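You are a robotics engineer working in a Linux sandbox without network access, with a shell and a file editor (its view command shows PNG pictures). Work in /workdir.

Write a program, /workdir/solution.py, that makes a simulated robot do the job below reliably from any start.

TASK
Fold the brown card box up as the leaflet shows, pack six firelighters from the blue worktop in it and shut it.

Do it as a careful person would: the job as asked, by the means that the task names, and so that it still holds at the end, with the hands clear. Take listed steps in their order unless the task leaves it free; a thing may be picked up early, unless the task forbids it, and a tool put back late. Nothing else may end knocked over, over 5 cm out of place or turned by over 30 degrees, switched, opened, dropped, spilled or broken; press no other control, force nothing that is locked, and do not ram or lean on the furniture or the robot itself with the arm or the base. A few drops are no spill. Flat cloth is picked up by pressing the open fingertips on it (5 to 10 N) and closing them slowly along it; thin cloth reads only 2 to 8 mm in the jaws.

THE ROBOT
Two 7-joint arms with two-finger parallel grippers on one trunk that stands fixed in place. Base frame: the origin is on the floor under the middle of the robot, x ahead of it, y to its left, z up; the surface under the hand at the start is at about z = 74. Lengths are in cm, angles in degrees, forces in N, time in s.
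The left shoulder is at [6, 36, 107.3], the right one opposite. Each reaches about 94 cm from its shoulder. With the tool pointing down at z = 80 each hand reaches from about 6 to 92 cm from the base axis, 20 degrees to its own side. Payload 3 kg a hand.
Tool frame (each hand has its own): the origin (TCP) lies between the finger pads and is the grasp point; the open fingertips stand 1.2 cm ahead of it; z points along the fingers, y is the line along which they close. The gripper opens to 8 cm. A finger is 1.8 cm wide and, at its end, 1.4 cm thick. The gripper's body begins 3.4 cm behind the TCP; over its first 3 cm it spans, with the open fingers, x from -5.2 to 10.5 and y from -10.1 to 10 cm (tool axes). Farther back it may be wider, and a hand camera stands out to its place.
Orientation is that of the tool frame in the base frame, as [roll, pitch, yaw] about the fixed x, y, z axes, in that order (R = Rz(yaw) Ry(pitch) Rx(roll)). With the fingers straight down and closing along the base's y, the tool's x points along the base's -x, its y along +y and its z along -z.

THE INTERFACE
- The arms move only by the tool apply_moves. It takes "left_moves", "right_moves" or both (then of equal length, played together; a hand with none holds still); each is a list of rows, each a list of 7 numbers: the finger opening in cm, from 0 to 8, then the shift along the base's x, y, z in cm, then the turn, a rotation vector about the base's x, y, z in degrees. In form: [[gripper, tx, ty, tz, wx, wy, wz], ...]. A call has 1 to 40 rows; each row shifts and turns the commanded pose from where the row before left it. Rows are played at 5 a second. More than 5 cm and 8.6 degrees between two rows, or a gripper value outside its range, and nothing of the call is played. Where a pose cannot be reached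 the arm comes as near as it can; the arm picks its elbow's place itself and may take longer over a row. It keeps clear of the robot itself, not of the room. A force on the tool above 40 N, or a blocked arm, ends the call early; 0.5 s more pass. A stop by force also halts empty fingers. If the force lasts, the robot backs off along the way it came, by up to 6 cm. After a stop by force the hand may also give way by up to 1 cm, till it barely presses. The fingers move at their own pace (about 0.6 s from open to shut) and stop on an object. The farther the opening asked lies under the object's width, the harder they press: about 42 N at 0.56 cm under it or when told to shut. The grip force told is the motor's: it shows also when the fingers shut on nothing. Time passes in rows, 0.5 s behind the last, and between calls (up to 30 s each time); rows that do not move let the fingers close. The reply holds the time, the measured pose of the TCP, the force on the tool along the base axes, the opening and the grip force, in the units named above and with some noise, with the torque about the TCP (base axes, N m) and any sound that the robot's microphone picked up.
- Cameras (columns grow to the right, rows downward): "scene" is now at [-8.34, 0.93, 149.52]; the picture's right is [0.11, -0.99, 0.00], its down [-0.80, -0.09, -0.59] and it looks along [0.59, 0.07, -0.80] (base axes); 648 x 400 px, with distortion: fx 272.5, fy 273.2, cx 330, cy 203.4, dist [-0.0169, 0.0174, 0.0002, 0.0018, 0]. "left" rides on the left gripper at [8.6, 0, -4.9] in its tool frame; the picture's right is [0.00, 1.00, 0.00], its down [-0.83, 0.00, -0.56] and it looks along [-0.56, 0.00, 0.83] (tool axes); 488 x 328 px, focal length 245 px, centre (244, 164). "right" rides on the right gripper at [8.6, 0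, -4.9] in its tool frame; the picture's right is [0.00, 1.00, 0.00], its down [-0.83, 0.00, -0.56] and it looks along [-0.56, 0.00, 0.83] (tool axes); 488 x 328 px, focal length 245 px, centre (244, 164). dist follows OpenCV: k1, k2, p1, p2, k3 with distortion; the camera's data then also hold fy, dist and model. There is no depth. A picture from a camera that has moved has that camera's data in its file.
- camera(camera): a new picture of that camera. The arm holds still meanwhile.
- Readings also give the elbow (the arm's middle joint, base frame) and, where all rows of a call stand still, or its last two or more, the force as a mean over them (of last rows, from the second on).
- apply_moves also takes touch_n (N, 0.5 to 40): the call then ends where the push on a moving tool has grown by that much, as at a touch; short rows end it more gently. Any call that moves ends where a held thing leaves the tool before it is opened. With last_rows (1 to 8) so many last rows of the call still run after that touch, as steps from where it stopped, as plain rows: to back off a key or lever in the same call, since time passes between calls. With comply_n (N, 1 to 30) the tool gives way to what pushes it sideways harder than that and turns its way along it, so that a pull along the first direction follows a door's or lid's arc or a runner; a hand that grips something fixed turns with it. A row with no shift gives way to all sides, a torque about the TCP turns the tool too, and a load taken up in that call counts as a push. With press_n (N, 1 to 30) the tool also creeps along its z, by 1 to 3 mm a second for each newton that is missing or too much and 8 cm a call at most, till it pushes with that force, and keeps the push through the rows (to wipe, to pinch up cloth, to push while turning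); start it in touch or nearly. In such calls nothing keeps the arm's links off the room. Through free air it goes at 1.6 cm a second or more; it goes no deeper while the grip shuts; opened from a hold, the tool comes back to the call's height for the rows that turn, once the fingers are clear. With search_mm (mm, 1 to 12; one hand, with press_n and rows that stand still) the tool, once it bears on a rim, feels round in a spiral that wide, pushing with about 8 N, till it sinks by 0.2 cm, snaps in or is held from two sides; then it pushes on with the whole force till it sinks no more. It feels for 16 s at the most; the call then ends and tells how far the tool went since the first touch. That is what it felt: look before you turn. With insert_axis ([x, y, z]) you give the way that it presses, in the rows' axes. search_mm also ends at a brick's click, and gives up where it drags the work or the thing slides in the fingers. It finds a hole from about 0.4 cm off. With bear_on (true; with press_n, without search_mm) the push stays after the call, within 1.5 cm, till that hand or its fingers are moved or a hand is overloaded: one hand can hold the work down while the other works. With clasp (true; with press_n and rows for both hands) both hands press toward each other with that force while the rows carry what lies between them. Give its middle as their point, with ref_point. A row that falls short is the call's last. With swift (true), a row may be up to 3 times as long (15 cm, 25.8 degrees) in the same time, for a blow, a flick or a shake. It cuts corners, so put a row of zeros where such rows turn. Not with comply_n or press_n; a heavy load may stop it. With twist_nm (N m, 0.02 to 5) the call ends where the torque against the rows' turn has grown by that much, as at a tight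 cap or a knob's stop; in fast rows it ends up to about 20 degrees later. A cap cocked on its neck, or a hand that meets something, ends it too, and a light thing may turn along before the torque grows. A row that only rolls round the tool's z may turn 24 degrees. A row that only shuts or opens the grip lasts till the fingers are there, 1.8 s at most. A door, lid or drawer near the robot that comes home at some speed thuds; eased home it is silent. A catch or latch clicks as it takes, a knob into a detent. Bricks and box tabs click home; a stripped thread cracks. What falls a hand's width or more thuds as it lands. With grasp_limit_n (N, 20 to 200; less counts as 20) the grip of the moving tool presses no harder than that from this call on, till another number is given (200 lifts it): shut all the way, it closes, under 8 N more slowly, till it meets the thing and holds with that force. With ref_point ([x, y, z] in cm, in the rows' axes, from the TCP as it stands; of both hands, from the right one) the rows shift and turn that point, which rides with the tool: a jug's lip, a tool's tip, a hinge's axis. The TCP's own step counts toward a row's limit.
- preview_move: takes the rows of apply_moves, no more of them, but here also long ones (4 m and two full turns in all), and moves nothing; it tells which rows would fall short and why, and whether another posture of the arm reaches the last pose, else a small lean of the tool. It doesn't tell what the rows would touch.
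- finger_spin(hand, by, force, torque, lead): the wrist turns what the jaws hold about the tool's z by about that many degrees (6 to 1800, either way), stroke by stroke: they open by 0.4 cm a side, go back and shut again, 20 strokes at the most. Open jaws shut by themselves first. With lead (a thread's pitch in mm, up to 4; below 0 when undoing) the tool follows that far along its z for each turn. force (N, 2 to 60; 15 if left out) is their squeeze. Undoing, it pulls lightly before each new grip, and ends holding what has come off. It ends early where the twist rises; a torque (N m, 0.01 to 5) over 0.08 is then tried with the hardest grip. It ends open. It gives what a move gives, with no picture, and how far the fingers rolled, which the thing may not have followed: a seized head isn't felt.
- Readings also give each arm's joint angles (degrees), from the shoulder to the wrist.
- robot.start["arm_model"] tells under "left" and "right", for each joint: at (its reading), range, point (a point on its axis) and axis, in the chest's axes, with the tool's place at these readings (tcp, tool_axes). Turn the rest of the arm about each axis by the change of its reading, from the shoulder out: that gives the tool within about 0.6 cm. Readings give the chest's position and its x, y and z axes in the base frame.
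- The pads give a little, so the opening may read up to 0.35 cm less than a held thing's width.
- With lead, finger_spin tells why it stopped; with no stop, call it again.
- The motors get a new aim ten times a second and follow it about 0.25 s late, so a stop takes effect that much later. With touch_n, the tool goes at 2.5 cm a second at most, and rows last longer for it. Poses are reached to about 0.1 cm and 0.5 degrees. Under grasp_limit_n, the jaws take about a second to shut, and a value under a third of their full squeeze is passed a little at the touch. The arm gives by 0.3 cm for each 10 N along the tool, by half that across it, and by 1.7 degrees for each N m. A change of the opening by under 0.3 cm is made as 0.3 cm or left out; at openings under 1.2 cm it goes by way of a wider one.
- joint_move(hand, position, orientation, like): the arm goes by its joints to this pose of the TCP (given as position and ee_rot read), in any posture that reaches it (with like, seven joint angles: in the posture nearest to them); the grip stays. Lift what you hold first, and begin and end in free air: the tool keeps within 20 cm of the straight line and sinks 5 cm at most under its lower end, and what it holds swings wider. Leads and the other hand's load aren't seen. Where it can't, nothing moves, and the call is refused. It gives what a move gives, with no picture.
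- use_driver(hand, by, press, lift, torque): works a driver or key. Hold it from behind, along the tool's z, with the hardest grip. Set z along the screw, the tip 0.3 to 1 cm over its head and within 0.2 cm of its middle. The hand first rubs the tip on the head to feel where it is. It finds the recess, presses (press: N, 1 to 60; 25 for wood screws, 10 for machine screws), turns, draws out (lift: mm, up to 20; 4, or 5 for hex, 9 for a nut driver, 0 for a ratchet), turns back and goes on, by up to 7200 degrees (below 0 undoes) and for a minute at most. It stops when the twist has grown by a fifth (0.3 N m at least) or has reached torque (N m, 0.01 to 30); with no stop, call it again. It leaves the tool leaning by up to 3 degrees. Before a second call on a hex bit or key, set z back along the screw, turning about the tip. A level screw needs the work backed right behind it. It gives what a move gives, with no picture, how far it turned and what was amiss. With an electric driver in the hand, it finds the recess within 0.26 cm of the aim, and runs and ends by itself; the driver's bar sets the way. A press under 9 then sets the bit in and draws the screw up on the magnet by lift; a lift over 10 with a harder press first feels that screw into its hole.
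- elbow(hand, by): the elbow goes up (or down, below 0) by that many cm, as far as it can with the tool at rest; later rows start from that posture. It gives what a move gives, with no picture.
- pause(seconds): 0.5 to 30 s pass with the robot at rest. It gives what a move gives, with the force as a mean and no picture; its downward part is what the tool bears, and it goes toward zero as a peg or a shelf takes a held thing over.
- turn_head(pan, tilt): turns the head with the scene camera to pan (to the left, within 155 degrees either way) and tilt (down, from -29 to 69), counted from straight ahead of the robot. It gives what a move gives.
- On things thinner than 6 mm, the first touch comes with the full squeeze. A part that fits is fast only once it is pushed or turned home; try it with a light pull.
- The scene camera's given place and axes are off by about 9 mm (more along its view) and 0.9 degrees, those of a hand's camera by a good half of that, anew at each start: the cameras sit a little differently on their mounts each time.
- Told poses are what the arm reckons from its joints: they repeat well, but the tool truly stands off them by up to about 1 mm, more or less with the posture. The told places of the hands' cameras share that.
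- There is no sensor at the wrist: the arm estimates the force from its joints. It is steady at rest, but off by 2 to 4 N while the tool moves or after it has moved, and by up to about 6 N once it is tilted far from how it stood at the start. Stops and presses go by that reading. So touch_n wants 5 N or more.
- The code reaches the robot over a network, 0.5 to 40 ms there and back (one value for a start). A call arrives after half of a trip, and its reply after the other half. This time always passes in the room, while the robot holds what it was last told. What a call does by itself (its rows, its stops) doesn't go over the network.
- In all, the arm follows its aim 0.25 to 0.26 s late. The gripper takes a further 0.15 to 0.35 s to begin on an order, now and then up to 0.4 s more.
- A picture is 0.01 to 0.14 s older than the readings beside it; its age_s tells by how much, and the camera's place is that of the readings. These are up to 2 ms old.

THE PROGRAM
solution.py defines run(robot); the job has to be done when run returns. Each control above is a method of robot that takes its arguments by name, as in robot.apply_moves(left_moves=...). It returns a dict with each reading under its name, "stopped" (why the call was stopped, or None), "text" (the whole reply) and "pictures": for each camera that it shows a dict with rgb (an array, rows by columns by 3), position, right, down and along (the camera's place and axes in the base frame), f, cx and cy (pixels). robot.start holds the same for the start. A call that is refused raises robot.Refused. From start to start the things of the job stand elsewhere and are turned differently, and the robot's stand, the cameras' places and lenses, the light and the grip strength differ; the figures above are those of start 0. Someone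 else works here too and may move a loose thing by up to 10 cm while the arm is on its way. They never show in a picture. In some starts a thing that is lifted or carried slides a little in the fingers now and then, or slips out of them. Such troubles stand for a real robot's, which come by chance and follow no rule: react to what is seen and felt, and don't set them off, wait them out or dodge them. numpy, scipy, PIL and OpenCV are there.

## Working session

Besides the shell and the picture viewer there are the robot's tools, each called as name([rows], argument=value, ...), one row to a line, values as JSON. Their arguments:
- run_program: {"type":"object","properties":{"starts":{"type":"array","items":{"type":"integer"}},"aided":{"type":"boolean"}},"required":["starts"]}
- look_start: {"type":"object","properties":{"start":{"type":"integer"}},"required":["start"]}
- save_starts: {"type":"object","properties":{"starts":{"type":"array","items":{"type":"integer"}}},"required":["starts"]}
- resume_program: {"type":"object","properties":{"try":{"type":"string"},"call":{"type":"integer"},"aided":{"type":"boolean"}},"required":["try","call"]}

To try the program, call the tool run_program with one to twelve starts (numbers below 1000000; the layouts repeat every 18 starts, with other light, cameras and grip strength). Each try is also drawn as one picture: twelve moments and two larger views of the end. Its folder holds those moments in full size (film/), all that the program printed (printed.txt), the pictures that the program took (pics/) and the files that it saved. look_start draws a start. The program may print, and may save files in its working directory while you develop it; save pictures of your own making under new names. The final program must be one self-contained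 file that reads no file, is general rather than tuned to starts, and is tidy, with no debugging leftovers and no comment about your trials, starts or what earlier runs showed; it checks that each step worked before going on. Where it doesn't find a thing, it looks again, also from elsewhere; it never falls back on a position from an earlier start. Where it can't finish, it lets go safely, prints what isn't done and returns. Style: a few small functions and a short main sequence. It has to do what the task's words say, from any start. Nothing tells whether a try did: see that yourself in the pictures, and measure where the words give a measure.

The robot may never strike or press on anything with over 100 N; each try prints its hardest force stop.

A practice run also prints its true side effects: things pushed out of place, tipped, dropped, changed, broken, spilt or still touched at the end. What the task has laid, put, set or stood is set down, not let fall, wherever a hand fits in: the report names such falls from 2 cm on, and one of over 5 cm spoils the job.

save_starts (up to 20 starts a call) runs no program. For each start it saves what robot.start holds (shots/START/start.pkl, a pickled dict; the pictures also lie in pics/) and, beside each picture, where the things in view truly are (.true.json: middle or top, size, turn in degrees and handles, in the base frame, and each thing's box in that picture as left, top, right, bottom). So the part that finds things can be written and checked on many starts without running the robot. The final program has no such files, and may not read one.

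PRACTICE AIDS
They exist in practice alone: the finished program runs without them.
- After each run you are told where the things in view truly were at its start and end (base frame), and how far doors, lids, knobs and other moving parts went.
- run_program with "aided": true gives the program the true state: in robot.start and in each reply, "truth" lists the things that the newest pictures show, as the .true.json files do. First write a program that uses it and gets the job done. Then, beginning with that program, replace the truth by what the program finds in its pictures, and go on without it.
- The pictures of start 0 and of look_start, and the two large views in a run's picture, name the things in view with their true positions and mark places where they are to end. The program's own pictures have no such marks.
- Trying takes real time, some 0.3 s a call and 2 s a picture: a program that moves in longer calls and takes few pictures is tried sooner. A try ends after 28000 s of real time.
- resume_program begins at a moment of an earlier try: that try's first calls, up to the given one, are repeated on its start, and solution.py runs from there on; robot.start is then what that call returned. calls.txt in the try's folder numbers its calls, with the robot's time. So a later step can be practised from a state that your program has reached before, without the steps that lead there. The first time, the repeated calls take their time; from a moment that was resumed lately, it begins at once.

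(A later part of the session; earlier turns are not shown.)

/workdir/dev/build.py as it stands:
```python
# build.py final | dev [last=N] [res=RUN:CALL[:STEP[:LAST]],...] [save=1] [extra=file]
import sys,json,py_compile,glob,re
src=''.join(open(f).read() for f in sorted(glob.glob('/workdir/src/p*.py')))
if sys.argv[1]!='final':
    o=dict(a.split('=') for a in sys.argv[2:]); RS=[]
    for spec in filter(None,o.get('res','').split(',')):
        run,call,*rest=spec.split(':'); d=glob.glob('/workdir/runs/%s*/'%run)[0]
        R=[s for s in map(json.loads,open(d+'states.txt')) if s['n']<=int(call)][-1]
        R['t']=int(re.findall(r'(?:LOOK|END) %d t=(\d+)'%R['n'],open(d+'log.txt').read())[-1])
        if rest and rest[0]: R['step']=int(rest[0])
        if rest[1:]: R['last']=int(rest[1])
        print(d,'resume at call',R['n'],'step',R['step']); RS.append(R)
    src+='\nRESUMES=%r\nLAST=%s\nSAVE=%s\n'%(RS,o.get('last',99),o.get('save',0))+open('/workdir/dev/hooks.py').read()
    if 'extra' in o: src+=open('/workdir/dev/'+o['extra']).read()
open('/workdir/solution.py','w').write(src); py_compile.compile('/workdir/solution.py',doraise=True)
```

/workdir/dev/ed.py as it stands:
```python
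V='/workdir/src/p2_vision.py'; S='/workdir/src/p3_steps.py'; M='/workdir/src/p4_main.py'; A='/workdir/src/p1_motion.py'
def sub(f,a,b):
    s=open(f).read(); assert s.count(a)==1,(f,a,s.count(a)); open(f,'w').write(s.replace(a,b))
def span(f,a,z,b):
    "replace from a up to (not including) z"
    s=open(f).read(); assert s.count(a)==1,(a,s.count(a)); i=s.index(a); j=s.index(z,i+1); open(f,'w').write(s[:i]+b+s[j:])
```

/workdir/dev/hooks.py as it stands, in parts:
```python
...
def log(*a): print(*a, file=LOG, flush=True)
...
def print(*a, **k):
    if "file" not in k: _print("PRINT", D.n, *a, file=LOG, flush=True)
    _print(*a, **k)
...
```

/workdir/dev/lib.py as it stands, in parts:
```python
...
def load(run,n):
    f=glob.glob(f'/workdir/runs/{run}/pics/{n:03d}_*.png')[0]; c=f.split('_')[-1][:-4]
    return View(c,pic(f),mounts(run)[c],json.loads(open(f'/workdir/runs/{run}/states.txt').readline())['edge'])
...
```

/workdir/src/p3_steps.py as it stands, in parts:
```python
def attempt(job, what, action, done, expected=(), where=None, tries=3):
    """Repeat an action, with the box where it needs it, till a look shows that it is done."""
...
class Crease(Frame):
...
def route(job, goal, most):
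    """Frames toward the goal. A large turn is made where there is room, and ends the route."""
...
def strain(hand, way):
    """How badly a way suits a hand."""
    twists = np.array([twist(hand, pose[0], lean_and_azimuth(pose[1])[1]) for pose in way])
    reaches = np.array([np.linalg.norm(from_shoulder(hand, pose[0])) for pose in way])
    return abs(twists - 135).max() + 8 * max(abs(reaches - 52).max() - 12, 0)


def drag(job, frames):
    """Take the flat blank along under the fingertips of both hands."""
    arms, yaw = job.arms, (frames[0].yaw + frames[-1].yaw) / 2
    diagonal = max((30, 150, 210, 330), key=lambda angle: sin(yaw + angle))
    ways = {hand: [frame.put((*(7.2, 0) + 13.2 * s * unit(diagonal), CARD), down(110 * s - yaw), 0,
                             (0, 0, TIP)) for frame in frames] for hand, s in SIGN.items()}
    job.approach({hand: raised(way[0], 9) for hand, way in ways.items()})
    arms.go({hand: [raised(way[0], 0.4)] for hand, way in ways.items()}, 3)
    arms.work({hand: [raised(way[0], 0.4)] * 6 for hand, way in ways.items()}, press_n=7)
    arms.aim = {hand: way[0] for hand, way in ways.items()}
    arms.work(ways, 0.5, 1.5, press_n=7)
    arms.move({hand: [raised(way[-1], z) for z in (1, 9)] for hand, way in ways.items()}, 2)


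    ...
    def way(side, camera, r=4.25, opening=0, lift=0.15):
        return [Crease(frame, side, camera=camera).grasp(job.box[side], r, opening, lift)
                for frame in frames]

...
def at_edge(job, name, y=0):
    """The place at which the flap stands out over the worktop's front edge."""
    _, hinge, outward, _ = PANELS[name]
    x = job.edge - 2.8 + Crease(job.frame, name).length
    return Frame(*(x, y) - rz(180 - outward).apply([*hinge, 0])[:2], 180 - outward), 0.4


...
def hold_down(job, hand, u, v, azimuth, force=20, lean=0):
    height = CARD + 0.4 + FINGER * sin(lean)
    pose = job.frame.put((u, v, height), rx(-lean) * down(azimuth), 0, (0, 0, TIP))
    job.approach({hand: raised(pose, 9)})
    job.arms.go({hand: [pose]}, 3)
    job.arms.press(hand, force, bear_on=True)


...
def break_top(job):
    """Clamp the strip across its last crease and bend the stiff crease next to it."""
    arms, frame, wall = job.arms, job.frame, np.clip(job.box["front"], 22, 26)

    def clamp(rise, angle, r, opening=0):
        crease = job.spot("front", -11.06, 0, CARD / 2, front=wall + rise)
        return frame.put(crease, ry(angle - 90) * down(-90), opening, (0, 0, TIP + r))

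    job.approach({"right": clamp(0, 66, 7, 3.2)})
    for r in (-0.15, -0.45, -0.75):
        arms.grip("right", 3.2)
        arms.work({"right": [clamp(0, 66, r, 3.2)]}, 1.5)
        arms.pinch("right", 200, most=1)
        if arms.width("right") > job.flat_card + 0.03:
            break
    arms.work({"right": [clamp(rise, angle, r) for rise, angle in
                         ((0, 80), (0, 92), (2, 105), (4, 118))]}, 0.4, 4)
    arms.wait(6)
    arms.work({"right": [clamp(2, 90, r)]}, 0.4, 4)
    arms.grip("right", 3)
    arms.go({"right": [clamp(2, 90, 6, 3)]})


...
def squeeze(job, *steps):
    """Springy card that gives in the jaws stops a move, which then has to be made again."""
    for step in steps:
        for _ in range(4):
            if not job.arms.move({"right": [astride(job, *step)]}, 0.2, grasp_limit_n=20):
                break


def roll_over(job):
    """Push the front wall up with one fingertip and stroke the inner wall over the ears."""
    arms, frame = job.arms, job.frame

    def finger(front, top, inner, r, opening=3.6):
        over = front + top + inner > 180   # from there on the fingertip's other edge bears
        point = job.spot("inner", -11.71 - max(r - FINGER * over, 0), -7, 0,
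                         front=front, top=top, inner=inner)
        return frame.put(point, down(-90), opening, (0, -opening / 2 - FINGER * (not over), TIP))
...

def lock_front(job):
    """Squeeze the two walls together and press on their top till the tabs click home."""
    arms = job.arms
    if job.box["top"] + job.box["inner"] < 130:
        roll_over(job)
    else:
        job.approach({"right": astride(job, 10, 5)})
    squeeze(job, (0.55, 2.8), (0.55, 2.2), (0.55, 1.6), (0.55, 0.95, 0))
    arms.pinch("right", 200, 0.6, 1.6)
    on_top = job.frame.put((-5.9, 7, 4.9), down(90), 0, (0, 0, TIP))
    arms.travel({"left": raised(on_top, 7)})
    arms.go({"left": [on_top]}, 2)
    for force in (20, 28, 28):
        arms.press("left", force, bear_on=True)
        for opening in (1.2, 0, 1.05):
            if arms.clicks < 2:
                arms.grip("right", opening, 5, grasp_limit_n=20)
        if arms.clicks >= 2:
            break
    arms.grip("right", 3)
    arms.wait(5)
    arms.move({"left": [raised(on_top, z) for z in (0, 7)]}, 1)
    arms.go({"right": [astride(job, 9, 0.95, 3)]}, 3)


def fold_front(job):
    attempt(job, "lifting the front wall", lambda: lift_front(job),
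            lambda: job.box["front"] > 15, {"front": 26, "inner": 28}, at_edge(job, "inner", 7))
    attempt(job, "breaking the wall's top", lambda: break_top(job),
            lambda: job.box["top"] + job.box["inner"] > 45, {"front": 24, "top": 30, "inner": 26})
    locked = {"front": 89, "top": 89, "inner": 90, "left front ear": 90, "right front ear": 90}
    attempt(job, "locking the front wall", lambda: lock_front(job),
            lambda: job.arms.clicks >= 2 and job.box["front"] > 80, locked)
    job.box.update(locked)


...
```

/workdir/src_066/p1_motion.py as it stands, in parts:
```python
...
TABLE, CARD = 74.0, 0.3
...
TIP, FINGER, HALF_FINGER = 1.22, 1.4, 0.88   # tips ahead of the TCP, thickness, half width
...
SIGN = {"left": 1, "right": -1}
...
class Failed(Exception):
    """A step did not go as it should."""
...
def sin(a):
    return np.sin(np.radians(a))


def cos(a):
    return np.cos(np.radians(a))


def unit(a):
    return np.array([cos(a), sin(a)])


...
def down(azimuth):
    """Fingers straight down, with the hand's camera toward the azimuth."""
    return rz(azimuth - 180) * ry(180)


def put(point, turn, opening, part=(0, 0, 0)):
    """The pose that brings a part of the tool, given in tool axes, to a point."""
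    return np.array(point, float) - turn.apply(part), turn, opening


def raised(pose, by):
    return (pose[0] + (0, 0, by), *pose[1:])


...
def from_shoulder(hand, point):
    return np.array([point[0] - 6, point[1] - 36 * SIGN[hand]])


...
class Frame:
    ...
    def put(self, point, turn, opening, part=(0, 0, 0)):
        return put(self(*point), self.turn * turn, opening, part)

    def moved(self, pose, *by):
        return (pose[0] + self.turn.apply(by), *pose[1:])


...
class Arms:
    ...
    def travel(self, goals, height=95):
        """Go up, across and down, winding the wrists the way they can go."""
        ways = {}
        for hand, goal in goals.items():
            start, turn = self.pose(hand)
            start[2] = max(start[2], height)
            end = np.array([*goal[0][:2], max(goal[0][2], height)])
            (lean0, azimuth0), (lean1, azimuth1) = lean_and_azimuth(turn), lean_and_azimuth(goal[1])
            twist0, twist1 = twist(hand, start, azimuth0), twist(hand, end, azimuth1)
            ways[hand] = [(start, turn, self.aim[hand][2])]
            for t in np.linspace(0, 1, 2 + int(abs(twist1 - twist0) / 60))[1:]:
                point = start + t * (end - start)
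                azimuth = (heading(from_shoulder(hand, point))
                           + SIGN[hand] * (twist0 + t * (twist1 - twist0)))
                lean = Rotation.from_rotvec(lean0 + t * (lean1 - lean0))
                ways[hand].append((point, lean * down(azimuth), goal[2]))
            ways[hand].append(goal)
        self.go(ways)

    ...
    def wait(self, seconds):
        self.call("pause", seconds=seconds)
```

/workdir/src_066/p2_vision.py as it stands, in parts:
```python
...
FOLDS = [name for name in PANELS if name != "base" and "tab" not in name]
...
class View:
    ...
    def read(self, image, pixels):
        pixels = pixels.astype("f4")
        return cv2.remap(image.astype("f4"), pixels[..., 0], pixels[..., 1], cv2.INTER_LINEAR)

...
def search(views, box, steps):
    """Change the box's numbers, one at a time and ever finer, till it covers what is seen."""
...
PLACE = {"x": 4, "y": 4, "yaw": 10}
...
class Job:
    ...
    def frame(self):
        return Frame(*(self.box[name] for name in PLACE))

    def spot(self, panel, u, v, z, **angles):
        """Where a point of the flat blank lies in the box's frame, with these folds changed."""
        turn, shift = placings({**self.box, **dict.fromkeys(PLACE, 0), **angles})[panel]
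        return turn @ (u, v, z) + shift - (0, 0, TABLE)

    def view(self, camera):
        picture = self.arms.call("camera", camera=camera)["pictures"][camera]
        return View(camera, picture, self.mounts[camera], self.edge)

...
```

```bash
cd /workdir && for f in drag hold_down press overbend close_lid push_back; do echo -n "$f: "; cat runs/06[1-6]*/log.txt | grep "^   \. [0-9]* $f" | grep -o " g[0-9.]*" | awk '{v=substr($1,2); if(v==0)z++; else if(v<1.2)m++; } END{print "zero",z,"between",m}'; done; cat runs/06[1-6]*/log.txt | grep "^   \. [0-9]* \(drag\|press\|overbend\|hold_down\)" | grep " g0\.[0-9][1-9]\| g0\.[1-9]\| g1\.[01]" | cut -c1-75 | head -24
```

```text
drag: zero  between 460
hold_down: zero  between 119
press: zero  between 268
overbend: zero  between 356
close_lid: zero  between 68
push_back: zero  between 40
   . 136 drag:633 l g0.00 F[0 0 1] r g0.05 F[-2  0  2] [54.4 -3.5 74.2 38. 
   . 137 drag:634 l g0.00 F[1 1 7] r g0.05 F[-4  0  6] [54.4 -3.5 74.1 38. 
   . 138 drag:636 l g0.00 F[4 0 5] r g0.05 F[-1 -1 10] [50.6 -0.7 74.2 81. 
   . 139 drag:637 l g0.00 F[0 1 0] r g0.05 F[ 0 -1  2] [50.6 -0.7 74.2 81. 
   . 327 hold_down:687 l g0.05 F[-1 -1  2] [ 54.6   6.1  74.2 270. ] 
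   . 328 press:227 l g0.05 F[-2  1  7] [ 54.7   6.1  74.2 270. ] 
   . 329 press:230 l g0.05 F[-4  2 15] [ 54.7   6.1  74.2 270. ] 
   . 303 press:227 l g0.02 F[-4  1  5] [ 44.8   6.3  74.2 -89. ] 
   . 304 press:230 l g0.02 F[-6  2 14] [ 44.8   6.3  74.2 -89. ] 
   . 322 hold_down:687 l g0.03 F[-1  1  0] [ 44.9   6.4  74.2 -89. ] 
   . 323 press:227 l g0.03 F[-1  1  5] [ 44.9   6.4  74.2 -89. ] 
   . 324 press:230 l g0.03 F[-4  2 15] [ 44.9   6.4  74.2 -89. ] 
   . 130 drag:636 l g0.00 F[ 5 -2  7] r g0.03 F[-2  1  8] [45.9  0.1 74.1 8
   . 227 overbend:744 l g0.09 F[0 0 0] [ 45.    6.   74.2 -90. ] 
   . 228 overbend:746 l g0.03 F[4 0 4] [ 45.    6.   74.1 -90. ] Ls:135
   . 229 overbend:748 l g0.03 F[5 1 6] [ 45.    6.   74.1 -90. ] Ls:138 Lbe
   . 230 overbend:748 l g0.03 F[5 2 9] [ 45.    6.   74.1 -90. ] Ls:139 Lbe
   . 231 overbend:748 l g0.02 F[ 6  3 10] [ 45.    6.   74.1 -90. ] Ls:141 
   . 232 overbend:748 l g0.02 F[ 7  2 12] [ 45.    6.   74.1 -90. ] Ls:143 
   . 233 overbend:748 l g0.02 F[ 6  2 15] [ 45.    6.   74.1 -90. ] Ls:144 
   . 234 overbend:751 l g0.03 F[ 4  2 12] r g0.00 F[-5 -4 20] [ 45.    6.  
   . 235 overbend:752 l g0.09 F[0 0 0] [ 45.    6.   74.2 -90. ] Ls:88 Lbe:
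   . 236 overbend:753 l g0.09 F[0 1 0] [ 45.    6.   74.2 -90. ] 
   . 250 overbend:744 l g0.02 F[0 0 0] [ 45.    6.   74.2 -90. ] 
```

```bash
cd /workdir && cat > /tmp/e.py <<'EOF'
exec(open('/workdir/dev/ed.py').read())
span(S,'def roll_over(job):','def lock_front','''def on_strip(job, front, top, inner, r, opening=3.6):
    """The right hand's leading fingertip on the inner wall, r from its crease."""
    over = front + top + inner > 180   # from there on the fingertip's other edge bears
    point = job.spot("inner", -11.71 - max(r - FINGER * over, 0), -7, 0,
                     front=front, top=top, inner=inner)
    return job.frame.put(point, down(-90), opening, (0, -opening / 2 - FINGER * (not over), TIP))


def push_strip(job, *stages):
    """Hold the blank down and push the front wall's strip through stages of on_strip."""
    arms, start = job.arms, [job.box[name] for name in ("front", "top", "inner")]
    stages = np.maximum([(*start, stages[0][3]), *stages], (*start, 0))
    hold_down(job, "left", 20, -5, 0, lean=12)
    before = job.frame.moved(on_strip(job, *stages[0]),
                             -2.5 * sin(sum(start)), 0, max(-2.5 * cos(sum(start)), 0))
    arms.travel({"right": raised(before, 7)})
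    arms.go({"right": [before]}, 2)
    for first, last in zip(stages, stages[1:]):
        arms.work({"right": [on_strip(job, *stage) for stage in np.linspace(first, last, 6)]}, 0.4)


def stand_front(job):
    push_strip(job, (80, 45, 28, 0.4))
    job.arms.wait(6)
    job.arms.work({"right": [on_strip(job, front, 45, 28, 0.4) for front in (65, 50, 35)]}, 0.5)
    job.arms.go({"right": [job.frame.moved(job.arms.aim["right"], -2, 0, 7)]}, 3)


def roll_over(job):
    """Roll the inner wall over the ears, till the other finger is behind the front wall."""
    arms = job.arms
    push_strip(job, (58, 53, 34, 2.7), (84, 60, 40, 2.8), (87, 72, 50, 3.1))
    rolled = {**job.box, "top": 72, "inner": 50}
    if search([job.view("right")], rolled, {"front": 20})["front"] < 65:
        raise Failed("the wall did not come up")
    arms.move({"right": [on_strip(job, 90, 80, 58, 3.1, 2.4)]}, 0.2, grasp_limit_n=20)
    arms.go({"left": [raised(arms.aim["left"], 8)]})
    squeeze(job, (3, 1.95), (2.85, 1.5))
    arms.wait(5)
    squeeze(job, (1.7, 2.1))


''')
sub(S,'''    locked = {"front"''','''    attempt(job, "standing the front wall up", lambda: stand_front(job),
            lambda: job.box["front"] > 38, {"front": 49, "top": 36, "inner": 24})
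    locked = {"front"''')
sub(S,'for r in (-0.15, -0.45, -0.75):','for r in (-0.3, -0.6):')
span(S,'def drag(job, frames):','    job.approach({hand: raised(way[0], 9)','''def drag(job, frames):
    """Take the flat blank along under the fingertips of both hands, set on a diagonal."""
    def ways_on(diagonal):
        return {hand: [frame.put((*(7.2, 0) + 13.2 * s * unit(diagonal), CARD), down(110 * s - yaw),
                                 0, (0, 0, TIP)) for frame in frames] for hand, s in SIGN.items()}

    def cost(diagonal):
        return sum(strain(*way) for way in ways_on(diagonal).items()) - 60 * sin(yaw + diagonal)

    arms, yaw = job.arms, (frames[0].yaw + frames[-1].yaw) / 2
    ways = ways_on(min((d for d in (30, 150, 210, 330) if sin(yaw + d) > 0.45), key=cost))
''')
sub(A,'''            start[2] = max(start[2], height)
''','''            out = from_shoulder(hand, start)   # the arm cannot rise close by its shoulder
            start[:2] += out * max(34 / np.linalg.norm(out) - 1, 0)
            start[2] = max(start[2], height)
''')
EOF
python3 /tmp/e.py; cat > /tmp/t.py <<'EOF'
exec(open('/workdir/dev/lib.py').read())
import glob
# which diagonals / reaches does the drag take over all saved layouts?
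class A:
    def __init__(s): s.aim={}
    def go(s,*a,**k): pass
    def move(s,*a,**k): pass
    def work(s,ways,*a,**k): s.ways=ways if len(ways['left'])!=6 or a else None
class J(Job):
    def __init__(s): s.arms=A()
    def approach(s,g): pass
for i in range(18):
    T=json.load(open(glob.glob(f'/workdir/shots/{i}/pics/*scene.true.json')[0])); T=T if isinstance(T,list) else T.get('things',T)
    b=[t for t in T if t['name']=='brown card box'][0]; c=b.get('centre',b.get('middle'))
    out=[]
    for edge in (25,30,35,40):
        if not 10<c[0]-edge<27: continue
        j=J(); j.edge=edge; j.box={**dict.fromkeys(FOLDS,0),'x':c[0],'y':c[1],'yaw':b['yaw']+90}
        R=[]
        for k in range(2):
            goal=at_edge(j,'left side')[0]; fr=route(j,goal,30); drag(j,fr); j.box.update(zip(PLACE,(*fr[-1].origin[:2],fr[-1].yaw-10*(k==0))))
            R+=[np.linalg.norm(from_shoulder(h,p[0])) for h,w in j.arms.ways.items() for p in w]
        out.append((edge,round(min(R)),round(max(R))))
    print(i,np.array(c[:2]),round(b['yaw']+90),out)
EOF
python3 /tmp/t.py
```

```text
0 [46.7 -3.9] 1 [(25, 39, 68), (30, 42, 68), (35, 45, 68)]
1 [46.3 -0.4] -35 [(25, 39, 73), (30, 42, 73), (35, 46, 73)]
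2 [60.9  5.2] 18 [(35, 46, 73), (40, 41, 73)]
3 [49.4 -4.7] 160 [(25, 39, 55), (30, 40, 58), (35, 40, 63)]
4 [50.7  4.7] 20 [(25, 39, 63), (30, 42, 63), (35, 46, 63), (40, 41, 65)]
5 [49.6 12.4] -19 [(25, 39, 68), (30, 42, 68), (35, 46, 71)]
6 [53.  -2.3] 19 [(30, 42, 68), (35, 46, 68), (40, 41, 68)]
7 [50.7 -0.8] 1 [(25, 39, 70), (30, 42, 70), (35, 46, 70), (40, 41, 70)]
8 [ 47.5 -12. ] 4 [(25, 39, 72), (30, 41, 72), (35, 41, 72)]
9 [48.  -7.9] -1 [(25, 39, 71), (30, 42, 71), (35, 43, 71)]
10 [51.5  1.6] -11 [(25, 39, 72), (30, 42, 72), (35, 46, 72), (40, 41, 72)]
11 [53.4 -3.1] -4 [(30, 42, 75), (35, 46, 75), (40, 41, 75)]
12 [56.1  3.7] -19 [(30, 42, 77), (35, 46, 77), (40, 41, 77)]
13 [41.6  8. ] -6 [(25, 39, 61), (30, 42, 64)]
14 [52.7 -4.3] 8 [(30, 42, 71), (35, 46, 71), (40, 41, 71)]
15 [44.9 -5.6] 17 [(25, 39, 62), (30, 42, 62)]
16 [50.8  9.3] -32 [(25, 39, 71), (30, 42, 71), (35, 46, 72), (40, 41, 74)]
17 [46.2  6.2] -14 [(25, 39, 66), (30, 42, 66), (35, 46, 70)]
```

```bash
cd /workdir && python3 dev/build.py dev; cat > dev/digest.sh <<'EOF'
# digest.sh RUN : the troubles and the key numbers of each try
for d in /workdir/runs/$1_start*; do echo "== $(basename $d) $(grep '^edge' $d/log.txt | cut -c1-9) moves $(grep -c 'DO moving' $d/log.txt)"
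grep "TEXT\|BADVIEW\|PRINT" $d/log.txt | grep -v "squeeze.*held thing\|changed by as\|click, click\|is folded, packed\|PRINT.*stopped in row" | sed 's/the force on the tool passed its limit at//; s/(the readings.*//; s/out of reach, approached as far as the arm can//' | cut -c1-150 | head -${2:-6}
grep " break_top" $d/log.txt | tail -3 | grep -o "top:[0-9]*" | tail -1 | tr '\n' ' '; grep "push_strip" $d/log.txt | tail -4 | sed 's/.*push_strip:[0-9]* r g[0-9.]* //; s/\] \[[^]]*\]/]/; s/  */ /g' | tr '\n' '|'; echo
done
EOF
```

```text
(no output)
```

run_program(starts=[7,8,9,10,11,12,13,14], aided=true)

```text
start 7: the program ran to its end; ended at 1599 s after 835 calls; force stops 0; side effects: none; picture: runs/067_start7/film.png
truly, at the start (base frame, cm): brown card box middle [50.7, -0.8, 74.1], turned -89.0 degrees; firelighter middle [53.0, 22.3, 75.3], turned 29.0 degrees; brown card box inside top [50.9, -0.8, 74.3], turned -89.0 degrees; firelighter middle [38.4, -24.3, 75.3], turned 92.0 degrees; firelighter middle [43.3, 19.4, 75.3], turned -62.0 degrees; firelighter middle [65.6, -23.8, 75.3], turned -169.0 degrees; firelighter middle [38.0, -33.2, 75.3], turned 148.0 degrees; firelighter middle [37.5, 27.9, 75.3], turned -32.0 degrees; brown card box left side middle [50.6, 10.3, 74.1], turned to 0.0 degrees (shut 90.0, open 0.0); brown card box left back ear middle [59.6, 10.4, 74.1], turned to 0.0 degrees (shut 90.0, open 0.0); brown card box left front ear middle [41.3, 10.1, 74.1], turned to 0.0 degrees (shut 90.0, open 0.0); brown card box left lid wing middle [68.6, 9.6, 74.1], turned to 0.0 degrees (shut 90.0, open 0.0); brown card box right side middle [50.9, -12.0, 74.1], turned to 0.0 degrees (shut 90.0, open 0.0); brown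 card box right back ear middle [59.9, -11.8, 74.1], turned to 0.0 degrees (shut 90.0, open 0.0); brown card box back wall middle [59.9, -0.7, 74.1], turned to -0.0 degrees (shut 90.0, open 0.0); brown card box front wall middle [41.6, -1.0, 74.1], turned to -0.0 degrees (shut 90.0, open 0.0)
truly, at the end (base frame, cm): brown card box inside top [44.8, 5.9, 74.3], turned 180.0 degrees; brown card box wall top middle [44.8, 12.9, 78.1], turned to 85.4 degrees (shut 90.0, open 0.0); brown card box front wall middle [44.8, 13.2, 76.1], turned to 89.2 degrees (shut 90.0, open 0.0); brown card box inner wall middle [44.8, 12.5, 76.2], turned to 93.5 degrees (shut 90.0, open 0.0); brown card box lid flap middle [44.8, 12.1, 76.3], turned to 85.3 degrees (shut 90.0, open 0.0); brown card box left side middle [54.0, 6.0, 76.1], turned to 89.6 degrees (shut 90.0, open 0.0); brown card box lid middle [44.8, 5.3, 77.9], turned to 94.1 degrees (shut 90.0, open 0.0)
truly, parts that move: brown card box left side turns from 90 (shut) to 0 (open) degrees: 0 at the start, 0 to 148.2 on the way, 89.6 at the end; brown card box left back ear turns from 90 (shut) to 0 (open) degrees: 0 at the start, -28.5 to 141.9 on the way, 89.2 at the end; brown card box left front ear turns from 90 (shut) to 0 (open) degrees: 0 at the start, -27.9 to 138.8 on the way, 89.5 at the end; brown card box left lid wing turns from 90 (shut) to 0 (open) degrees: 0 at the start, 0 to 158.3 on the way, 90.2 at the end; brown card box right side turns from 90 (shut) to 0 (open) degrees: 0 at the start, 0 to 148.3 on the way, 89.2 at the end; brown card box right back ear turns from 90 (shut) to 0 (open) degrees: 0 at the start, -28.7 to 140.5 on the way, 89.2 at the end; brown card box back wall turns from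 90 (shut) to 0 (open) degrees: -0 at the start, -0.2 to 90.6 on the way, 86.8 at the end; brown card box front wall turns from 90 (shut) to 0 (open) degrees: -0 at the start, -1.2 to 91 on the way, 89.2 at the end
The box is folded, packed and shut.

start 8: the program ran to its end; ended at 117 s after 84 calls; force stops 0; side effects: none; picture: runs/067_start8/film.png
truly, at the start (base frame, cm): brown card box middle [47.5, -12.0, 74.1], turned -86.0 degrees; firelighter middle [51.2, -34.1, 75.3], turned 177.0 degrees; brown card box inside top [47.7, -12.0, 74.3], turned -86.0 degrees; firelighter middle [43.8, -31.4, 75.3], turned 69.0 degrees; firelighter middle [38.1, 9.4, 75.3], turned -52.0 degrees; firelighter middle [55.9, 7.3, 75.3], turned -18.0 degrees; firelighter middle [38.0, -41.0, 75.3], turned 79.0 degrees; firelighter middle [37.2, 20.0, 75.3], turned -52.0 degrees; brown card box left back ear middle [55.7, -0.2, 74.1], turned to 0.0 degrees (shut 90.0, open 0.0); brown card box left lid wing middle [64.7, -0.5, 74.1], turned to 0.0 degrees (shut 90.0, open 0.0); brown card box left side middle [46.7, -0.9, 74.1], turned to 0.0 degrees (shut 90.0, open 0.0); brown card box back wall middle [56.6, -11.3, 74.1], turned to -0.0 degrees (shut 90.0, open 0.0); brown card box lid middle [65.2, -10.7, 74.1], turned to 0.0 degrees (shut 90.0, open 0.0); brown card box right side middle [48.3, -23.1, 74.1], turned to 0.0 degrees (shut 90.0, open 0.0); brown card box right back ear middle [57.3, -22.4, 74.1], turned to 0.0 degrees (shut 90.0, open 0.0); brown card box right front ear middle [39.1, -23.7, 74.1], turned to 0.0 degrees (shut 90.0, open 0.0)
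truly, at the end (base frame, cm): brown card box middle [47.5, -12.0, 74.1], turned -86.0 degrees; firelighter middle [51.2, -34.1, 75.3], turned 177.0 degrees; brown card box inside top [47.7, -12.0, 74.3], turned -86.0 degrees; firelighter middle [43.8, -31.4, 75.3], turned 69.0 degrees; firelighter middle [38.1, 9.4, 75.3], turned -52.0 degrees; firelighter middle [55.9, 7.3, 75.3], turned -18.0 degrees; firelighter middle [38.0, -41.0, 75.3], turned 79.0 degrees; firelighter middle [37.2, 20.0, 75.3], turned -52.0 degrees; brown card box right side middle [48.3, -23.1, 74.1], turned to 0.0 degrees (shut 90.0, open 0.0); brown card box right back ear middle [57.3, -22.4, 74.1], turned to 0.0 degrees (shut 90.0, open 0.0); brown card box right front ear middle [39.1, -23.7, 74.1], turned to 0.0 degrees (shut 90.0, open 0.0); brown card box right lid wing middle [66.2, -20.8, 74.1], turned to 0.0 degrees (shut 90.0, open 0.0); brown card box back wall middle [56.6, -11.3, 74.1], turned to -0.0 degrees (shut 90.0, open 0.0); brown card box front wall middle [38.4, -12.6, 74.1], turned to -0.0 degrees (shut 90.0, open 0.0); brown card box wall top middle [36.1, -12.8, 74.1], turned to -0.0 degrees (shut 90.0, open 0.0); brown card box lid middle [65.2, -10.7, 74.1], turned to 0.0 degrees (shut 90.0, open 0.0)
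truly, parts that move: brown card box left back ear turns from 90 (shut) to 0 (open) degrees: 0 at the start, 0 to 0 on the way, 0 at the end; brown card box left lid wing turns from 90 (shut) to 0 (open) degrees: 0 at the start, 0 to 0 on the way, 0 at the end; brown card box left side turns from 90 (shut) to 0 (open) degrees: 0 at the start, 0 to 0 on the way, 0 at the end; brown card box back wall turns from 90 (shut) to 0 (open) degrees: -0 at the start, -0 to -0 on the way, -0 at the end; brown card box lid turns from 90 (shut) to 0 (open) degrees: 0 at the start, 0 to 0 on the way, 0 at the end; brown card box right side turns from 90 (shut) to 0 (open) degrees: 0 at the start, 0 to 0 on the way, 0 at the end; brown card box right back ear turns from 90 (shut) to 0 (open) degrees: 0 at the start, 0 to 0 on the way, 0 at the end; brown card box right front ear turns from 90 (shut) to 0 (open) degrees: 0 at the start, 0 to 0 on the way, 0 at the end
Stopped: the flat blank was not found. Not done: find the blank; clear a space; fold up the sides; fold in the ears; roll the front wall into its slots; fold the lid's wings and flap; raise the back wall; pack the firelighters; shut the lid

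start 9: the program ran to its end; ended at 346 s after 186 calls; force stops 0; side effects: none; picture: runs/067_start9/film.png
truly, at the start (base frame, cm): brown card box middle [48.0, -7.9, 74.1], turned -91.0 degrees; firelighter middle [53.5, 17.8, 75.3], turned -3.0 degrees; brown card box inside top [48.2, -7.9, 74.3], turned -91.0 degrees; firelighter middle [34.3, 18.5, 75.3], turned -32.0 degrees; firelighter middle [42.8, 11.0, 75.3], turned -101.0 degrees; firelighter middle [34.5, -40.5, 75.3], turned 128.0 degrees; firelighter middle [45.5, -29.5, 75.3], turned 167.0 degrees; firelighter middle [35.5, -32.3, 75.3], turned 89.0 degrees; brown card box left back ear middle [57.3, 3.0, 74.1], turned to 0.0 degrees (shut 90.0, open 0.0); brown card box right back ear middle [56.8, -19.2, 74.1], turned to 0.0 degrees (shut 90.0, open 0.0); brown card box left lid wing middle [66.2, 1.8, 74.1], turned to 0.0 degrees (shut 90.0, open 0.0); brown card box right side middle [47.8, -19.0, 74.1], turned to 0.0 degrees (shut 90.0, open 0.0); brown card box left side middle [48.3, 3.2, 74.1], turned to 0.0 degrees (shut 90.0, open 0.0); brown card box right lid wing middle [65.8, -18.5, 74.1], turned to 0.0 degrees (shut 90.0, open 0.0); brown card box right front ear middle [38.5, -18.8, 74.1], turned to 0.0 degrees (shut 90.0, open 0.0); brown card box back wall middle [57.1, -8.1, 74.1], turned to -0.0 degrees (shut 90.0, open 0.0)
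truly, at the end (base frame, cm): brown card box middle [39.1, 0.0, 74.2], turned -90.0 degrees; firelighter middle [36.1, 44.1, 75.3], turned -101.0 degrees; brown card box inside top [39.3, 0.0, 74.3], turned -90.0 degrees; firelighter middle [44.1, 44.0, 75.3], turned -2.0 degrees; firelighter middle [52.3, 44.0, 75.3], turned -32.0 degrees; firelighter middle [44.2, -43.9, 75.3], turned 167.0 degrees; firelighter middle [52.1, -44.0, 75.3], turned 74.0 degrees; firelighter middle [36.1, -44.0, 75.3], turned 128.0 degrees; brown card box left side middle [39.1, 9.9, 76.0], turned to 68.3 degrees (shut 90.0, open 0.0); brown card box left back ear middle [48.2, 9.9, 75.9], turned to 0.0 degrees (shut 90.0, open 0.0); brown card box left front ear middle [29.9, 9.9, 76.0], turned to 0.0 degrees (shut 90.0, open 0.0); brown card box left lid wing middle [57.1, 10.2, 74.2], turned to 0.0 degrees (shut 90.0, open 0.0); brown card box back wall middle [48.3, 0.0, 74.2], turned to 0.0 degrees (shut 90.0, open 0.0); brown card box front wall middle [30.0, 0.0, 74.2], turned to 0.2 degrees (shut 90.0, open 0.0); brown card box wall top middle [27.7, 0.0, 74.2], turned to -0.0 degrees (shut 90.0, open 0.0); brown card box inner wall middle [25.5, 0.0, 74.2], turned to -0.0 degrees (shut 90.0, open 0.0)
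truly, parts that move: brown card box left back ear turns from 90 (shut) to 0 (open) degrees: 0 at the start, 0 to 0 on the way, 0 at the end; brown card box right back ear turns from 90 (shut) to 0 (open) degrees: 0 at the start, 0 to 0.3 on the way, 0.3 at the end; brown card box left lid wing turns from 90 (shut) to 0 (open) degrees: 0 at the start, 0 to 0 on the way, 0 at the end; brown card box right side turns from 90 (shut) to 0 (open) degrees: 0 at the start, 0 to 1.3 on the way, 1.3 at the end; brown card box left side turns from 90 (shut) to 0 (open) degrees: 0 at the start, 0 to 117.8 on the way, 68.3 at the end; brown card box right lid wing turns from 90 (shut) to 0 (open) degrees: 0 at the start, 0 to 0.5 on the way, 0.5 at the end; brown card box right front ear turns from 90 (shut) to 0 (open) degrees: 0 at the start, 0 to 0.2 on the way, 0.2 at the end; brown card box back wall turns from 90 (shut) to 0 (open) degrees: -0 at the start, -0 to 0.3 on the way, 0 at the end
Stopped: a hand could not get to its place. Not done: fold up the sides; fold in the ears; roll the front wall into its slots; fold the lid's wings and flap; raise the back wall; pack the firelighters; shut the lid
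The hands could not be cleared: a hand could not get to its place

start 10: the program ran to its end; ended at 1666 s after 849 calls; force stops 0; side effects: none; picture: runs/067_start10/film.png
truly, at the start (base frame, cm): brown card box middle [51.5, 1.6, 74.1], turned -101.0 degrees; firelighter middle [66.8, 17.8, 75.3], turned 21.0 degrees; brown card box inside top [51.7, 1.6, 74.3], turned -101.0 degrees; firelighter middle [56.6, -24.5, 75.3], turned 129.0 degrees; firelighter middle [47.6, -28.9, 75.3], turned 96.0 degrees; firelighter middle [38.1, 23.3, 75.3], turned -6.0 degrees; firelighter middle [45.9, 21.9, 75.3], turned -106.0 degrees; firelighter middle [36.9, -24.3, 75.3], turned 97.0 degrees; brown card box right side middle [49.4, -9.3, 74.1], turned to 0.0 degrees (shut 90.0, open 0.0); brown card box right back ear middle [58.3, -11.0, 74.1], turned to 0.0 degrees (shut 90.0, open 0.0); brown card box right front ear middle [40.3, -7.5, 74.1], turned to 0.0 degrees (shut 90.0, open 0.0); brown card box left side middle [53.7, 12.5, 74.1], turned to 0.0 degrees (shut 90.0, open 0.0); brown card box left front ear middle [44.6, 14.3, 74.1], turned to 0.0 degrees (shut 90.0, open 0.0); brown card box left back ear middle [62.5, 10.8, 74.1], turned to 0.0 degrees (shut 90.0, open 0.0); brown card box right lid wing middle [67.2, -11.8, 74.1], turned to 0.0 degrees (shut 90.0, open 0.0); brown card box back wall middle [60.5, -0.1, 74.1], turned to -0.0 degrees (shut 90.0, open 0.0)
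truly, at the end (base frame, cm): brown card box inside top [45.0, 5.9, 74.3], turned 180.0 degrees; brown card box wall top middle [45.0, 12.9, 78.1], turned to 85.5 degrees (shut 90.0, open 0.0); brown card box front wall middle [45.0, 13.2, 76.1], turned to 89.2 degrees (shut 90.0, open 0.0); brown card box inner wall middle [45.0, 12.5, 76.2], turned to 93.4 degrees (shut 90.0, open 0.0); brown card box lid flap middle [45.0, 12.1, 76.5], turned to 86.0 degrees (shut 90.0, open 0.0); brown card box left side middle [54.2, 6.0, 76.1], turned to 90.2 degrees (shut 90.0, open 0.0); brown card box lid middle [45.0, 5.3, 78.0], turned to 93.3 degrees (shut 90.0, open 0.0)
truly, parts that move: brown card box right side turns from 90 (shut) to 0 (open) degrees: 0 at the start, 0 to 148.5 on the way, 89 at the end; brown card box right back ear turns from 90 (shut) to 0 (open) degrees: 0 at the start, -29.7 to 139.5 on the way, 89.2 at the end; brown card box right front ear turns from 90 (shut) to 0 (open) degrees: 0 at the start, -29 to 140 on the way, 89.5 at the end; brown card box left side turns from 90 (shut) to 0 (open) degrees: 0 at the start, 0 to 149.1 on the way, 90.2 at the end; brown card box left front ear turns from 90 (shut) to 0 (open) degrees: 0 at the start, -31.2 to 140.4 on the way, 89.5 at the end; brown card box left back ear turns from 90 (shut) to 0 (open) degrees: 0 at the start, -31.9 to 140.1 on the way, 89.3 at the end; brown card box right lid wing turns from 90 (shut) to 0 (open) degrees: 0 at the start, 0 to 160.8 on the way, 95.6 at the end; brown card box back wall turns from 90 (shut) to 0 (open) degrees: -0 at the start, -0.3 to 90.6 on the way, 86.9 at the end
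The box is folded, packed and shut.

start 11: the program ran to its end; ended at 1581 s after 828 calls; force stops 0; side effects: none; picture: runs/067_start11/film.png
truly, at the start (base frame, cm): brown card box middle [53.4, -3.1, 74.1], turned -94.0 degrees; firelighter middle [52.0, 16.4, 75.3], turned -101.0 degrees; brown card box inside top [53.5, -3.1, 74.3], turned -94.0 degrees; firelighter middle [56.8, -39.9, 75.3], turned 70.0 degrees; firelighter middle [57.3, 26.7, 75.3], turned -15.0 degrees; firelighter middle [53.0, -25.2, 75.3], turned 50.0 degrees; firelighter middle [59.1, 17.8, 75.3], turned 7.0 degrees; firelighter middle [66.7, -20.5, 75.3], turned 137.0 degrees; brown card box right back ear middle [61.6, -14.8, 74.1], turned to 0.0 degrees (shut 90.0, open 0.0); brown card box right side middle [52.5, -14.2, 74.1], turned to 0.0 degrees (shut 90.0, open 0.0); brown card box right lid wing middle [70.5, -14.6, 74.1], turned to 0.0 degrees (shut 90.0, open 0.0); brown card box right front ear middle [43.3, -13.5, 74.1], turned to 0.0 degrees (shut 90.0, open 0.0); brown card box left front ear middle [45.0, 8.6, 74.1], turned to 0.0 degrees (shut 90.0, open 0.0); brown card box left side middle [54.2, 8.0, 74.1], turned to 0.0 degrees (shut 90.0, open 0.0); brown card box back wall middle [62.5, -3.8, 74.1], turned to -0.0 degrees (shut 90.0, open 0.0); brown card box lid middle [71.0, -4.4, 74.1], turned to 0.0 degrees (shut 90.0, open 0.0)
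truly, at the end (base frame, cm): brown card box inside top [49.0, 5.8, 74.3], turned -180.0 degrees; brown card box wall top middle [49.0, 12.8, 78.1], turned to 86.6 degrees (shut 90.0, open 0.0); brown card box front wall middle [49.0, 13.2, 76.1], turned to 89.2 degrees (shut 90.0, open 0.0); brown card box inner wall middle [49.0, 12.4, 76.2], turned to 92.3 degrees (shut 90.0, open 0.0); brown card box lid flap middle [49.0, 12.0, 76.3], turned to 85.5 degrees (shut 90.0, open 0.0); brown card box lid middle [49.0, 5.3, 77.9], turned to 93.9 degrees (shut 90.0, open 0.0); brown card box left side middle [58.2, 6.0, 76.1], turned to 89.8 degrees (shut 90.0, open 0.0); brown card box right side middle [39.8, 5.9, 76.1], turned to 89.1 degrees (shut 90.0, open 0.0); brown card box right lid wing middle [40.4, 5.5, 76.5], turned to 93.4 degrees (shut 90.0, open 0.0)
truly, parts that move: brown card box right back ear turns from 90 (shut) to 0 (open) degrees: 0 at the start, -38 to 139.5 on the way, 89.2 at the end; brown card box right side turns from 90 (shut) to 0 (open) degrees: 0 at the start, 0 to 150.6 on the way, 89.1 at the end; brown card box right lid wing turns from 90 (shut) to 0 (open) degrees: 0 at the start, 0 to 157.5 on the way, 93.4 at the end; brown card box right front ear turns from 90 (shut) to 0 (open) degrees: 0 at the start, -37.4 to 140.4 on the way, 89.5 at the end; brown card box left front ear turns from 90 (shut) to 0 (open) degrees: 0 at the start, -30.3 to 139.1 on the way, 89.5 at the end; brown card box left side turns from 90 (shut) to 0 (open) degrees: 0 at the start, 0 to 148.9 on the way, 89.8 at the end; brown card box back wall turns from 90 (shut) to 0 (open) degrees: -0 at the start, -0.2 to 90.6 on the way, 87 at the end;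 brown card box lid turns from 90 (shut) to 0 (open) degrees: 0 at the start, -0.6 to 93.9 on the way, 93.9 at the end
The box is folded, packed and shut.

start 12: the program ran to its end; ended at 1615 s after 830 calls; force stops 1, the hardest at 42 N; side effects: none; picture: runs/067_start12/film.png
truly, at the start (base frame, cm): brown card box middle [56.1, 3.7, 74.1], turned -109.0 degrees; firelighter middle [76.4, 19.9, 75.3], turned -30.0 degrees; brown card box inside top [56.2, 3.6, 74.3], turned -109.0 degrees; firelighter middle [67.0, -23.7, 75.3], turned 161.0 degrees; firelighter middle [64.9, -34.0, 75.3], turned 84.0 degrees; firelighter middle [45.6, -17.1, 75.3], turned 83.0 degrees; firelighter middle [43.8, 26.2, 75.3], turned -71.0 degrees; firelighter middle [52.4, 36.0, 75.3], turned -20.0 degrees; brown card box left front ear middle [51.0, 17.2, 74.1], turned to 0.0 degrees (shut 90.0, open 0.0); brown card box right side middle [52.4, -6.9, 74.1], turned to 0.0 degrees (shut 90.0, open 0.0); brown card box left side middle [59.7, 14.2, 74.1], turned to 0.0 degrees (shut 90.0, open 0.0); brown card box right back ear middle [61.0, -9.8, 74.1], turned to 0.0 degrees (shut 90.0, open 0.0); brown card box right front ear middle [43.7, -3.8, 74.1], turned to 0.0 degrees (shut 90.0, open 0.0); brown card box left back ear middle [68.3, 11.1, 74.1], turned to 0.0 degrees (shut 90.0, open 0.0); brown card box right lid wing middle [69.7, -11.8, 74.1], turned to 0.0 degrees (shut 90.0, open 0.0); brown card box front wall middle [47.5, 6.6, 74.1], turned to -0.0 degrees (shut 90.0, open 0.0)
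truly, at the end (base frame, cm): brown card box inside top [49.1, 6.0, 74.3], turned -180.0 degrees; brown card box wall top middle [49.1, 13.0, 78.1], turned to 87.5 degrees (shut 90.0, open 0.0); brown card box front wall middle [49.1, 13.3, 76.1], turned to 89.2 degrees (shut 90.0, open 0.0); brown card box inner wall middle [49.1, 12.6, 76.2], turned to 91.5 degrees (shut 90.0, open 0.0); brown card box lid flap middle [49.1, 12.2, 76.4], turned to 85.8 degrees (shut 90.0, open 0.0); brown card box lid middle [49.1, 5.4, 78.0], turned to 93.6 degrees (shut 90.0, open 0.0); brown card box left side middle [58.3, 6.1, 76.1], turned to 89.7 degrees (shut 90.0, open 0.0); brown card box right lid wing middle [40.5, 5.7, 76.5], turned to 93.3 degrees (shut 90.0, open 0.0); brown card box right side middle [39.9, 6.1, 76.1], turned to 89.1 degrees (shut 90.0, open 0.0)
truly, parts that move: brown card box left front ear turns from 90 (shut) to 0 (open) degrees: 0 at the start, -28.4 to 139.4 on the way, 89.5 at the end; brown card box right side turns from 90 (shut) to 0 (open) degrees: 0 at the start, 0 to 149 on the way, 89.1 at the end; brown card box left side turns from 90 (shut) to 0 (open) degrees: 0 at the start, 0 to 148.4 on the way, 89.7 at the end; brown card box right back ear turns from 90 (shut) to 0 (open) degrees: 0 at the start, -31.6 to 139.9 on the way, 89.2 at the end; brown card box right front ear turns from 90 (shut) to 0 (open) degrees: 0 at the start, -30.9 to 140.6 on the way, 89.5 at the end; brown card box left back ear turns from 90 (shut) to 0 (open) degrees: 0 at the start, -29.1 to 139.7 on the way, 89.3 at the end; brown card box right lid wing turns from 90 (shut) to 0 (open) degrees: 0 at the start, 0 to 157.5 on the way, 93.3 at the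 end; brown card box front wall turns from 90 (shut) to 0 (open) degrees: -0 at the start, -0.5 to 90.7 on the way, 89.2 at the end
The box is folded, packed and shut.

start 13: the program ran to its end; ended at 345 s after 186 calls; force stops 0; side effects: none; picture: runs/067_start13/film.png
truly, at the start (base frame, cm): brown card box middle [41.6, 8.0, 74.1], turned -96.0 degrees; firelighter middle [34.0, -10.1, 75.3], turned 65.0 degrees; brown card box inside top [41.8, 8.0, 74.3], turned -96.0 degrees; firelighter middle [61.6, 24.0, 75.3], turned -18.0 degrees; firelighter middle [35.3, 27.9, 75.3], turned -60.0 degrees; firelighter middle [37.1, -27.0, 75.3], turned 135.0 degrees; firelighter middle [46.3, 28.0, 75.3], turned -89.0 degrees; firelighter middle [51.1, -19.0, 75.3], turned -165.0 degrees; brown card box right lid wing middle [58.5, -3.9, 74.1], turned to 0.0 degrees (shut 90.0, open 0.0); brown card box lid flap middle [67.4, 5.4, 74.1], turned to 0.0 degrees (shut 90.0, open 0.0); brown card box right back ear middle [49.5, -3.9, 74.1], turned to 0.0 degrees (shut 90.0, open 0.0); brown card box left back ear middle [51.8, 18.2, 74.1], turned to 0.0 degrees (shut 90.0, open 0.0); brown card box left side middle [42.8, 19.1, 74.1], turned to 0.0 degrees (shut 90.0, open 0.0); brown card box lid middle [59.3, 6.3, 74.1], turned to 0.0 degrees (shut 90.0, open 0.0); brown card box left lid wing middle [60.6, 16.3, 74.1], turned to 0.0 degrees (shut 90.0, open 0.0); leaflet middle [88.8, 7.8, 87.3], turned -92.0 degrees
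truly, at the end (base frame, cm): brown card box middle [39.0, 0.0, 74.2], turned -90.0 degrees; firelighter middle [36.2, -44.1, 75.3], turned 65.0 degrees; brown card box inside top [39.2, 0.0, 74.3], turned -90.0 degrees; firelighter middle [44.2, -43.9, 75.3], turned -165.0 degrees; firelighter middle [36.1, 44.0, 75.3], turned -26.0 degrees; firelighter middle [52.1, -44.0, 75.3], turned 135.0 degrees; firelighter middle [44.3, 44.1, 75.3], turned -60.0 degrees; firelighter middle [52.3, 44.1, 75.3], turned -89.0 degrees; brown card box left side middle [39.1, 9.9, 76.0], turned to 68.3 degrees (shut 90.0, open 0.0); brown card box left back ear middle [48.1, 9.8, 75.9], turned to 0.0 degrees (shut 90.0, open 0.0); brown card box left front ear middle [29.8, 9.9, 76.0], turned to 0.0 degrees (shut 90.0, open 0.0); brown card box left lid wing middle [57.1, 10.0, 74.2], turned to 0.1 degrees (shut 90.0, open 0.0); brown card box back wall middle [48.1, -0.1, 74.2], turned to -0.0 degrees (shut 90.0, open 0.0); brown card box front wall middle [29.9, 0.1, 74.2], turned to 0.4 degrees (shut 90.0, open 0.0); brown card box wall top middle [27.6, 0.1, 74.2], turned to 0.0 degrees (shut 90.0, open 0.0); brown card box inner wall middle [25.3, 0.1, 74.2], turned to -0.0 degrees (shut 90.0, open 0.0)
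truly, parts that move: brown card box right lid wing turns from 90 (shut) to 0 (open) degrees: 0 at the start, 0 to 0.3 on the way, 0.3 at the end; brown card box lid flap turns from 90 (shut) to 0 (open) degrees: 0 at the start, 0 to 0 on the way, 0 at the end; brown card box right back ear turns from 90 (shut) to 0 (open) degrees: 0 at the start, 0 to 0.1 on the way, 0.1 at the end; brown card box left back ear turns from 90 (shut) to 0 (open) degrees: 0 at the start, 0 to 0 on the way, 0 at the end; brown card box left side turns from 90 (shut) to 0 (open) degrees: 0 at the start, 0 to 117.8 on the way, 68.3 at the end; brown card box lid turns from 90 (shut) to 0 (open) degrees: 0 at the start, 0 to 0.1 on the way, 0.1 at the end; brown card box left lid wing turns from 90 (shut) to 0 (open) degrees: 0 at the start, 0 to 0.1 on the way, 0.1 at the end; brown card box left front ear turns from 90 (shut) to 0 (open) degrees: 0 at the start, 0 to 0 on the way, 0 at the end
Stopped: a hand could not get to its place. Not done: fold up the sides; fold in the ears; roll the front wall into its slots; fold the lid's wings and flap; raise the back wall; pack the firelighters; shut the lid
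The hands could not be cleared: a hand could not get to its place

start 14: the program ran to its end; ended at 931 s after 475 calls; force stops 0; side effects: none; picture: runs/067_start14/film.png
truly, at the start (base frame, cm): brown card box middle [52.7, -4.3, 74.1], turned -82.0 degrees; firelighter middle [61.5, 29.7, 75.3], turned -48.0 degrees; brown card box inside top [52.9, -4.3, 74.3], turned -82.0 degrees; firelighter middle [53.5, -41.0, 75.3], turned 82.0 degrees; firelighter middle [60.6, -32.3, 75.3], turned 154.0 degrees; firelighter middle [57.8, 20.1, 75.3], turned 5.0 degrees; firelighter middle [38.9, -23.1, 75.3], turned 90.0 degrees; firelighter middle [47.5, 17.2, 75.3], turned -123.0 degrees; brown card box right front ear middle [45.1, -16.6, 74.1], turned to 0.0 degrees (shut 90.0, open 0.0); brown card box right side middle [54.2, -15.3, 74.1], turned to 0.0 degrees (shut 90.0, open 0.0); brown card box right back ear middle [63.2, -14.0, 74.1], turned to 0.0 degrees (shut 90.0, open 0.0); brown card box left back ear middle [60.1, 7.9, 74.1], turned to 0.0 degrees (shut 90.0, open 0.0); brown card box front wall middle [43.7, -5.5, 74.1], turned to -0.0 degrees (shut 90.0, open 0.0); brown card box wall top middle [41.4, -5.9, 74.1], turned to -0.0 degrees (shut 90.0, open 0.0); brown card box inner wall middle [39.2, -6.2, 74.1], turned to 0.0 degrees (shut 90.0, open 0.0); brown card box left side middle [51.2, 6.7, 74.1], turned to 0.0 degrees (shut 90.0, open 0.0)
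truly, at the end (base frame, cm): brown card box middle [43.2, 6.6, 74.2], turned -91.0 degrees; firelighter middle [40.7, 44.1, 75.3], turned -124.0 degrees; brown card box inside top [43.4, 6.6, 74.3], turned -91.0 degrees; firelighter middle [56.7, 44.1, 75.3], turned 3.0 degrees; firelighter middle [40.6, -44.1, 75.3], turned 90.0 degrees; firelighter middle [40.5, 52.1, 75.3], turned -48.0 degrees; firelighter middle [64.5, -44.1, 75.3], turned 154.0 degrees; firelighter middle [48.6, -44.0, 75.3], turned 82.0 degrees; brown card box left side middle [43.3, 15.9, 76.1], turned to 84.4 degrees (shut 90.0, open 0.0); brown card box left back ear middle [50.4, 13.7, 76.3], turned to 81.8 degrees (shut 90.0, open 0.0); brown card box left lid wing middle [61.3, 16.5, 74.2], turned to 0.5 degrees (shut 90.0, open 0.0); brown card box left front ear middle [36.2, 13.6, 76.3], turned to 82.7 degrees (shut 90.0, open 0.0); brown card box back wall middle [52.3, 6.5, 74.2], turned to -0.0 degrees (shut 90.0, open 0.0); brown card box lid middle [60.9, 6.4, 74.1], turned to 0.0 degrees (shut 90.0, open 0.0); brown card box inner wall middle [33.2, 6.7, 78.9], turned to 29.3 degrees (shut 90.0, open 0.0)
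truly, parts that move: brown card box right front ear turns from 90 (shut) to 0 (open) degrees: 0 at the start, -30.6 to 141.7 on the way, 83.1 at the end; brown card box right side turns from 90 (shut) to 0 (open) degrees: 0 at the start, 0 to 148.9 on the way, 84 at the end; brown card box right back ear turns from 90 (shut) to 0 (open) degrees: 0 at the start, -31.3 to 138.6 on the way, 81.1 at the end; brown card box left back ear turns from 90 (shut) to 0 (open) degrees: 0 at the start, -40.8 to 139.8 on the way, 81.8 at the end; brown card box front wall turns from 90 (shut) to 0 (open) degrees: -0 at the start, -0.2 to 77.2 on the way, 34.3 at the end; brown card box wall top turns from 90 (shut) to 0 (open) degrees: -0 at the start, -0.1 to 75.6 on the way, 42.8 at the end; brown card box inner wall turns from 90 (shut) to 0 (open) degrees: 0 at the start, 0 to 53.8 on the way, 29.3 at the end; brown card box left side turns from 90 (shut) to 0 (open) degrees: 0 at the start, 0 to 151.5 on the way, 84.4 at the end
Stopped: standing the front wall up did not succeed. Not done: roll the front wall into its slots; fold the lid's wings and flap; raise the back wall; pack the firelighters; shut the lid
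```

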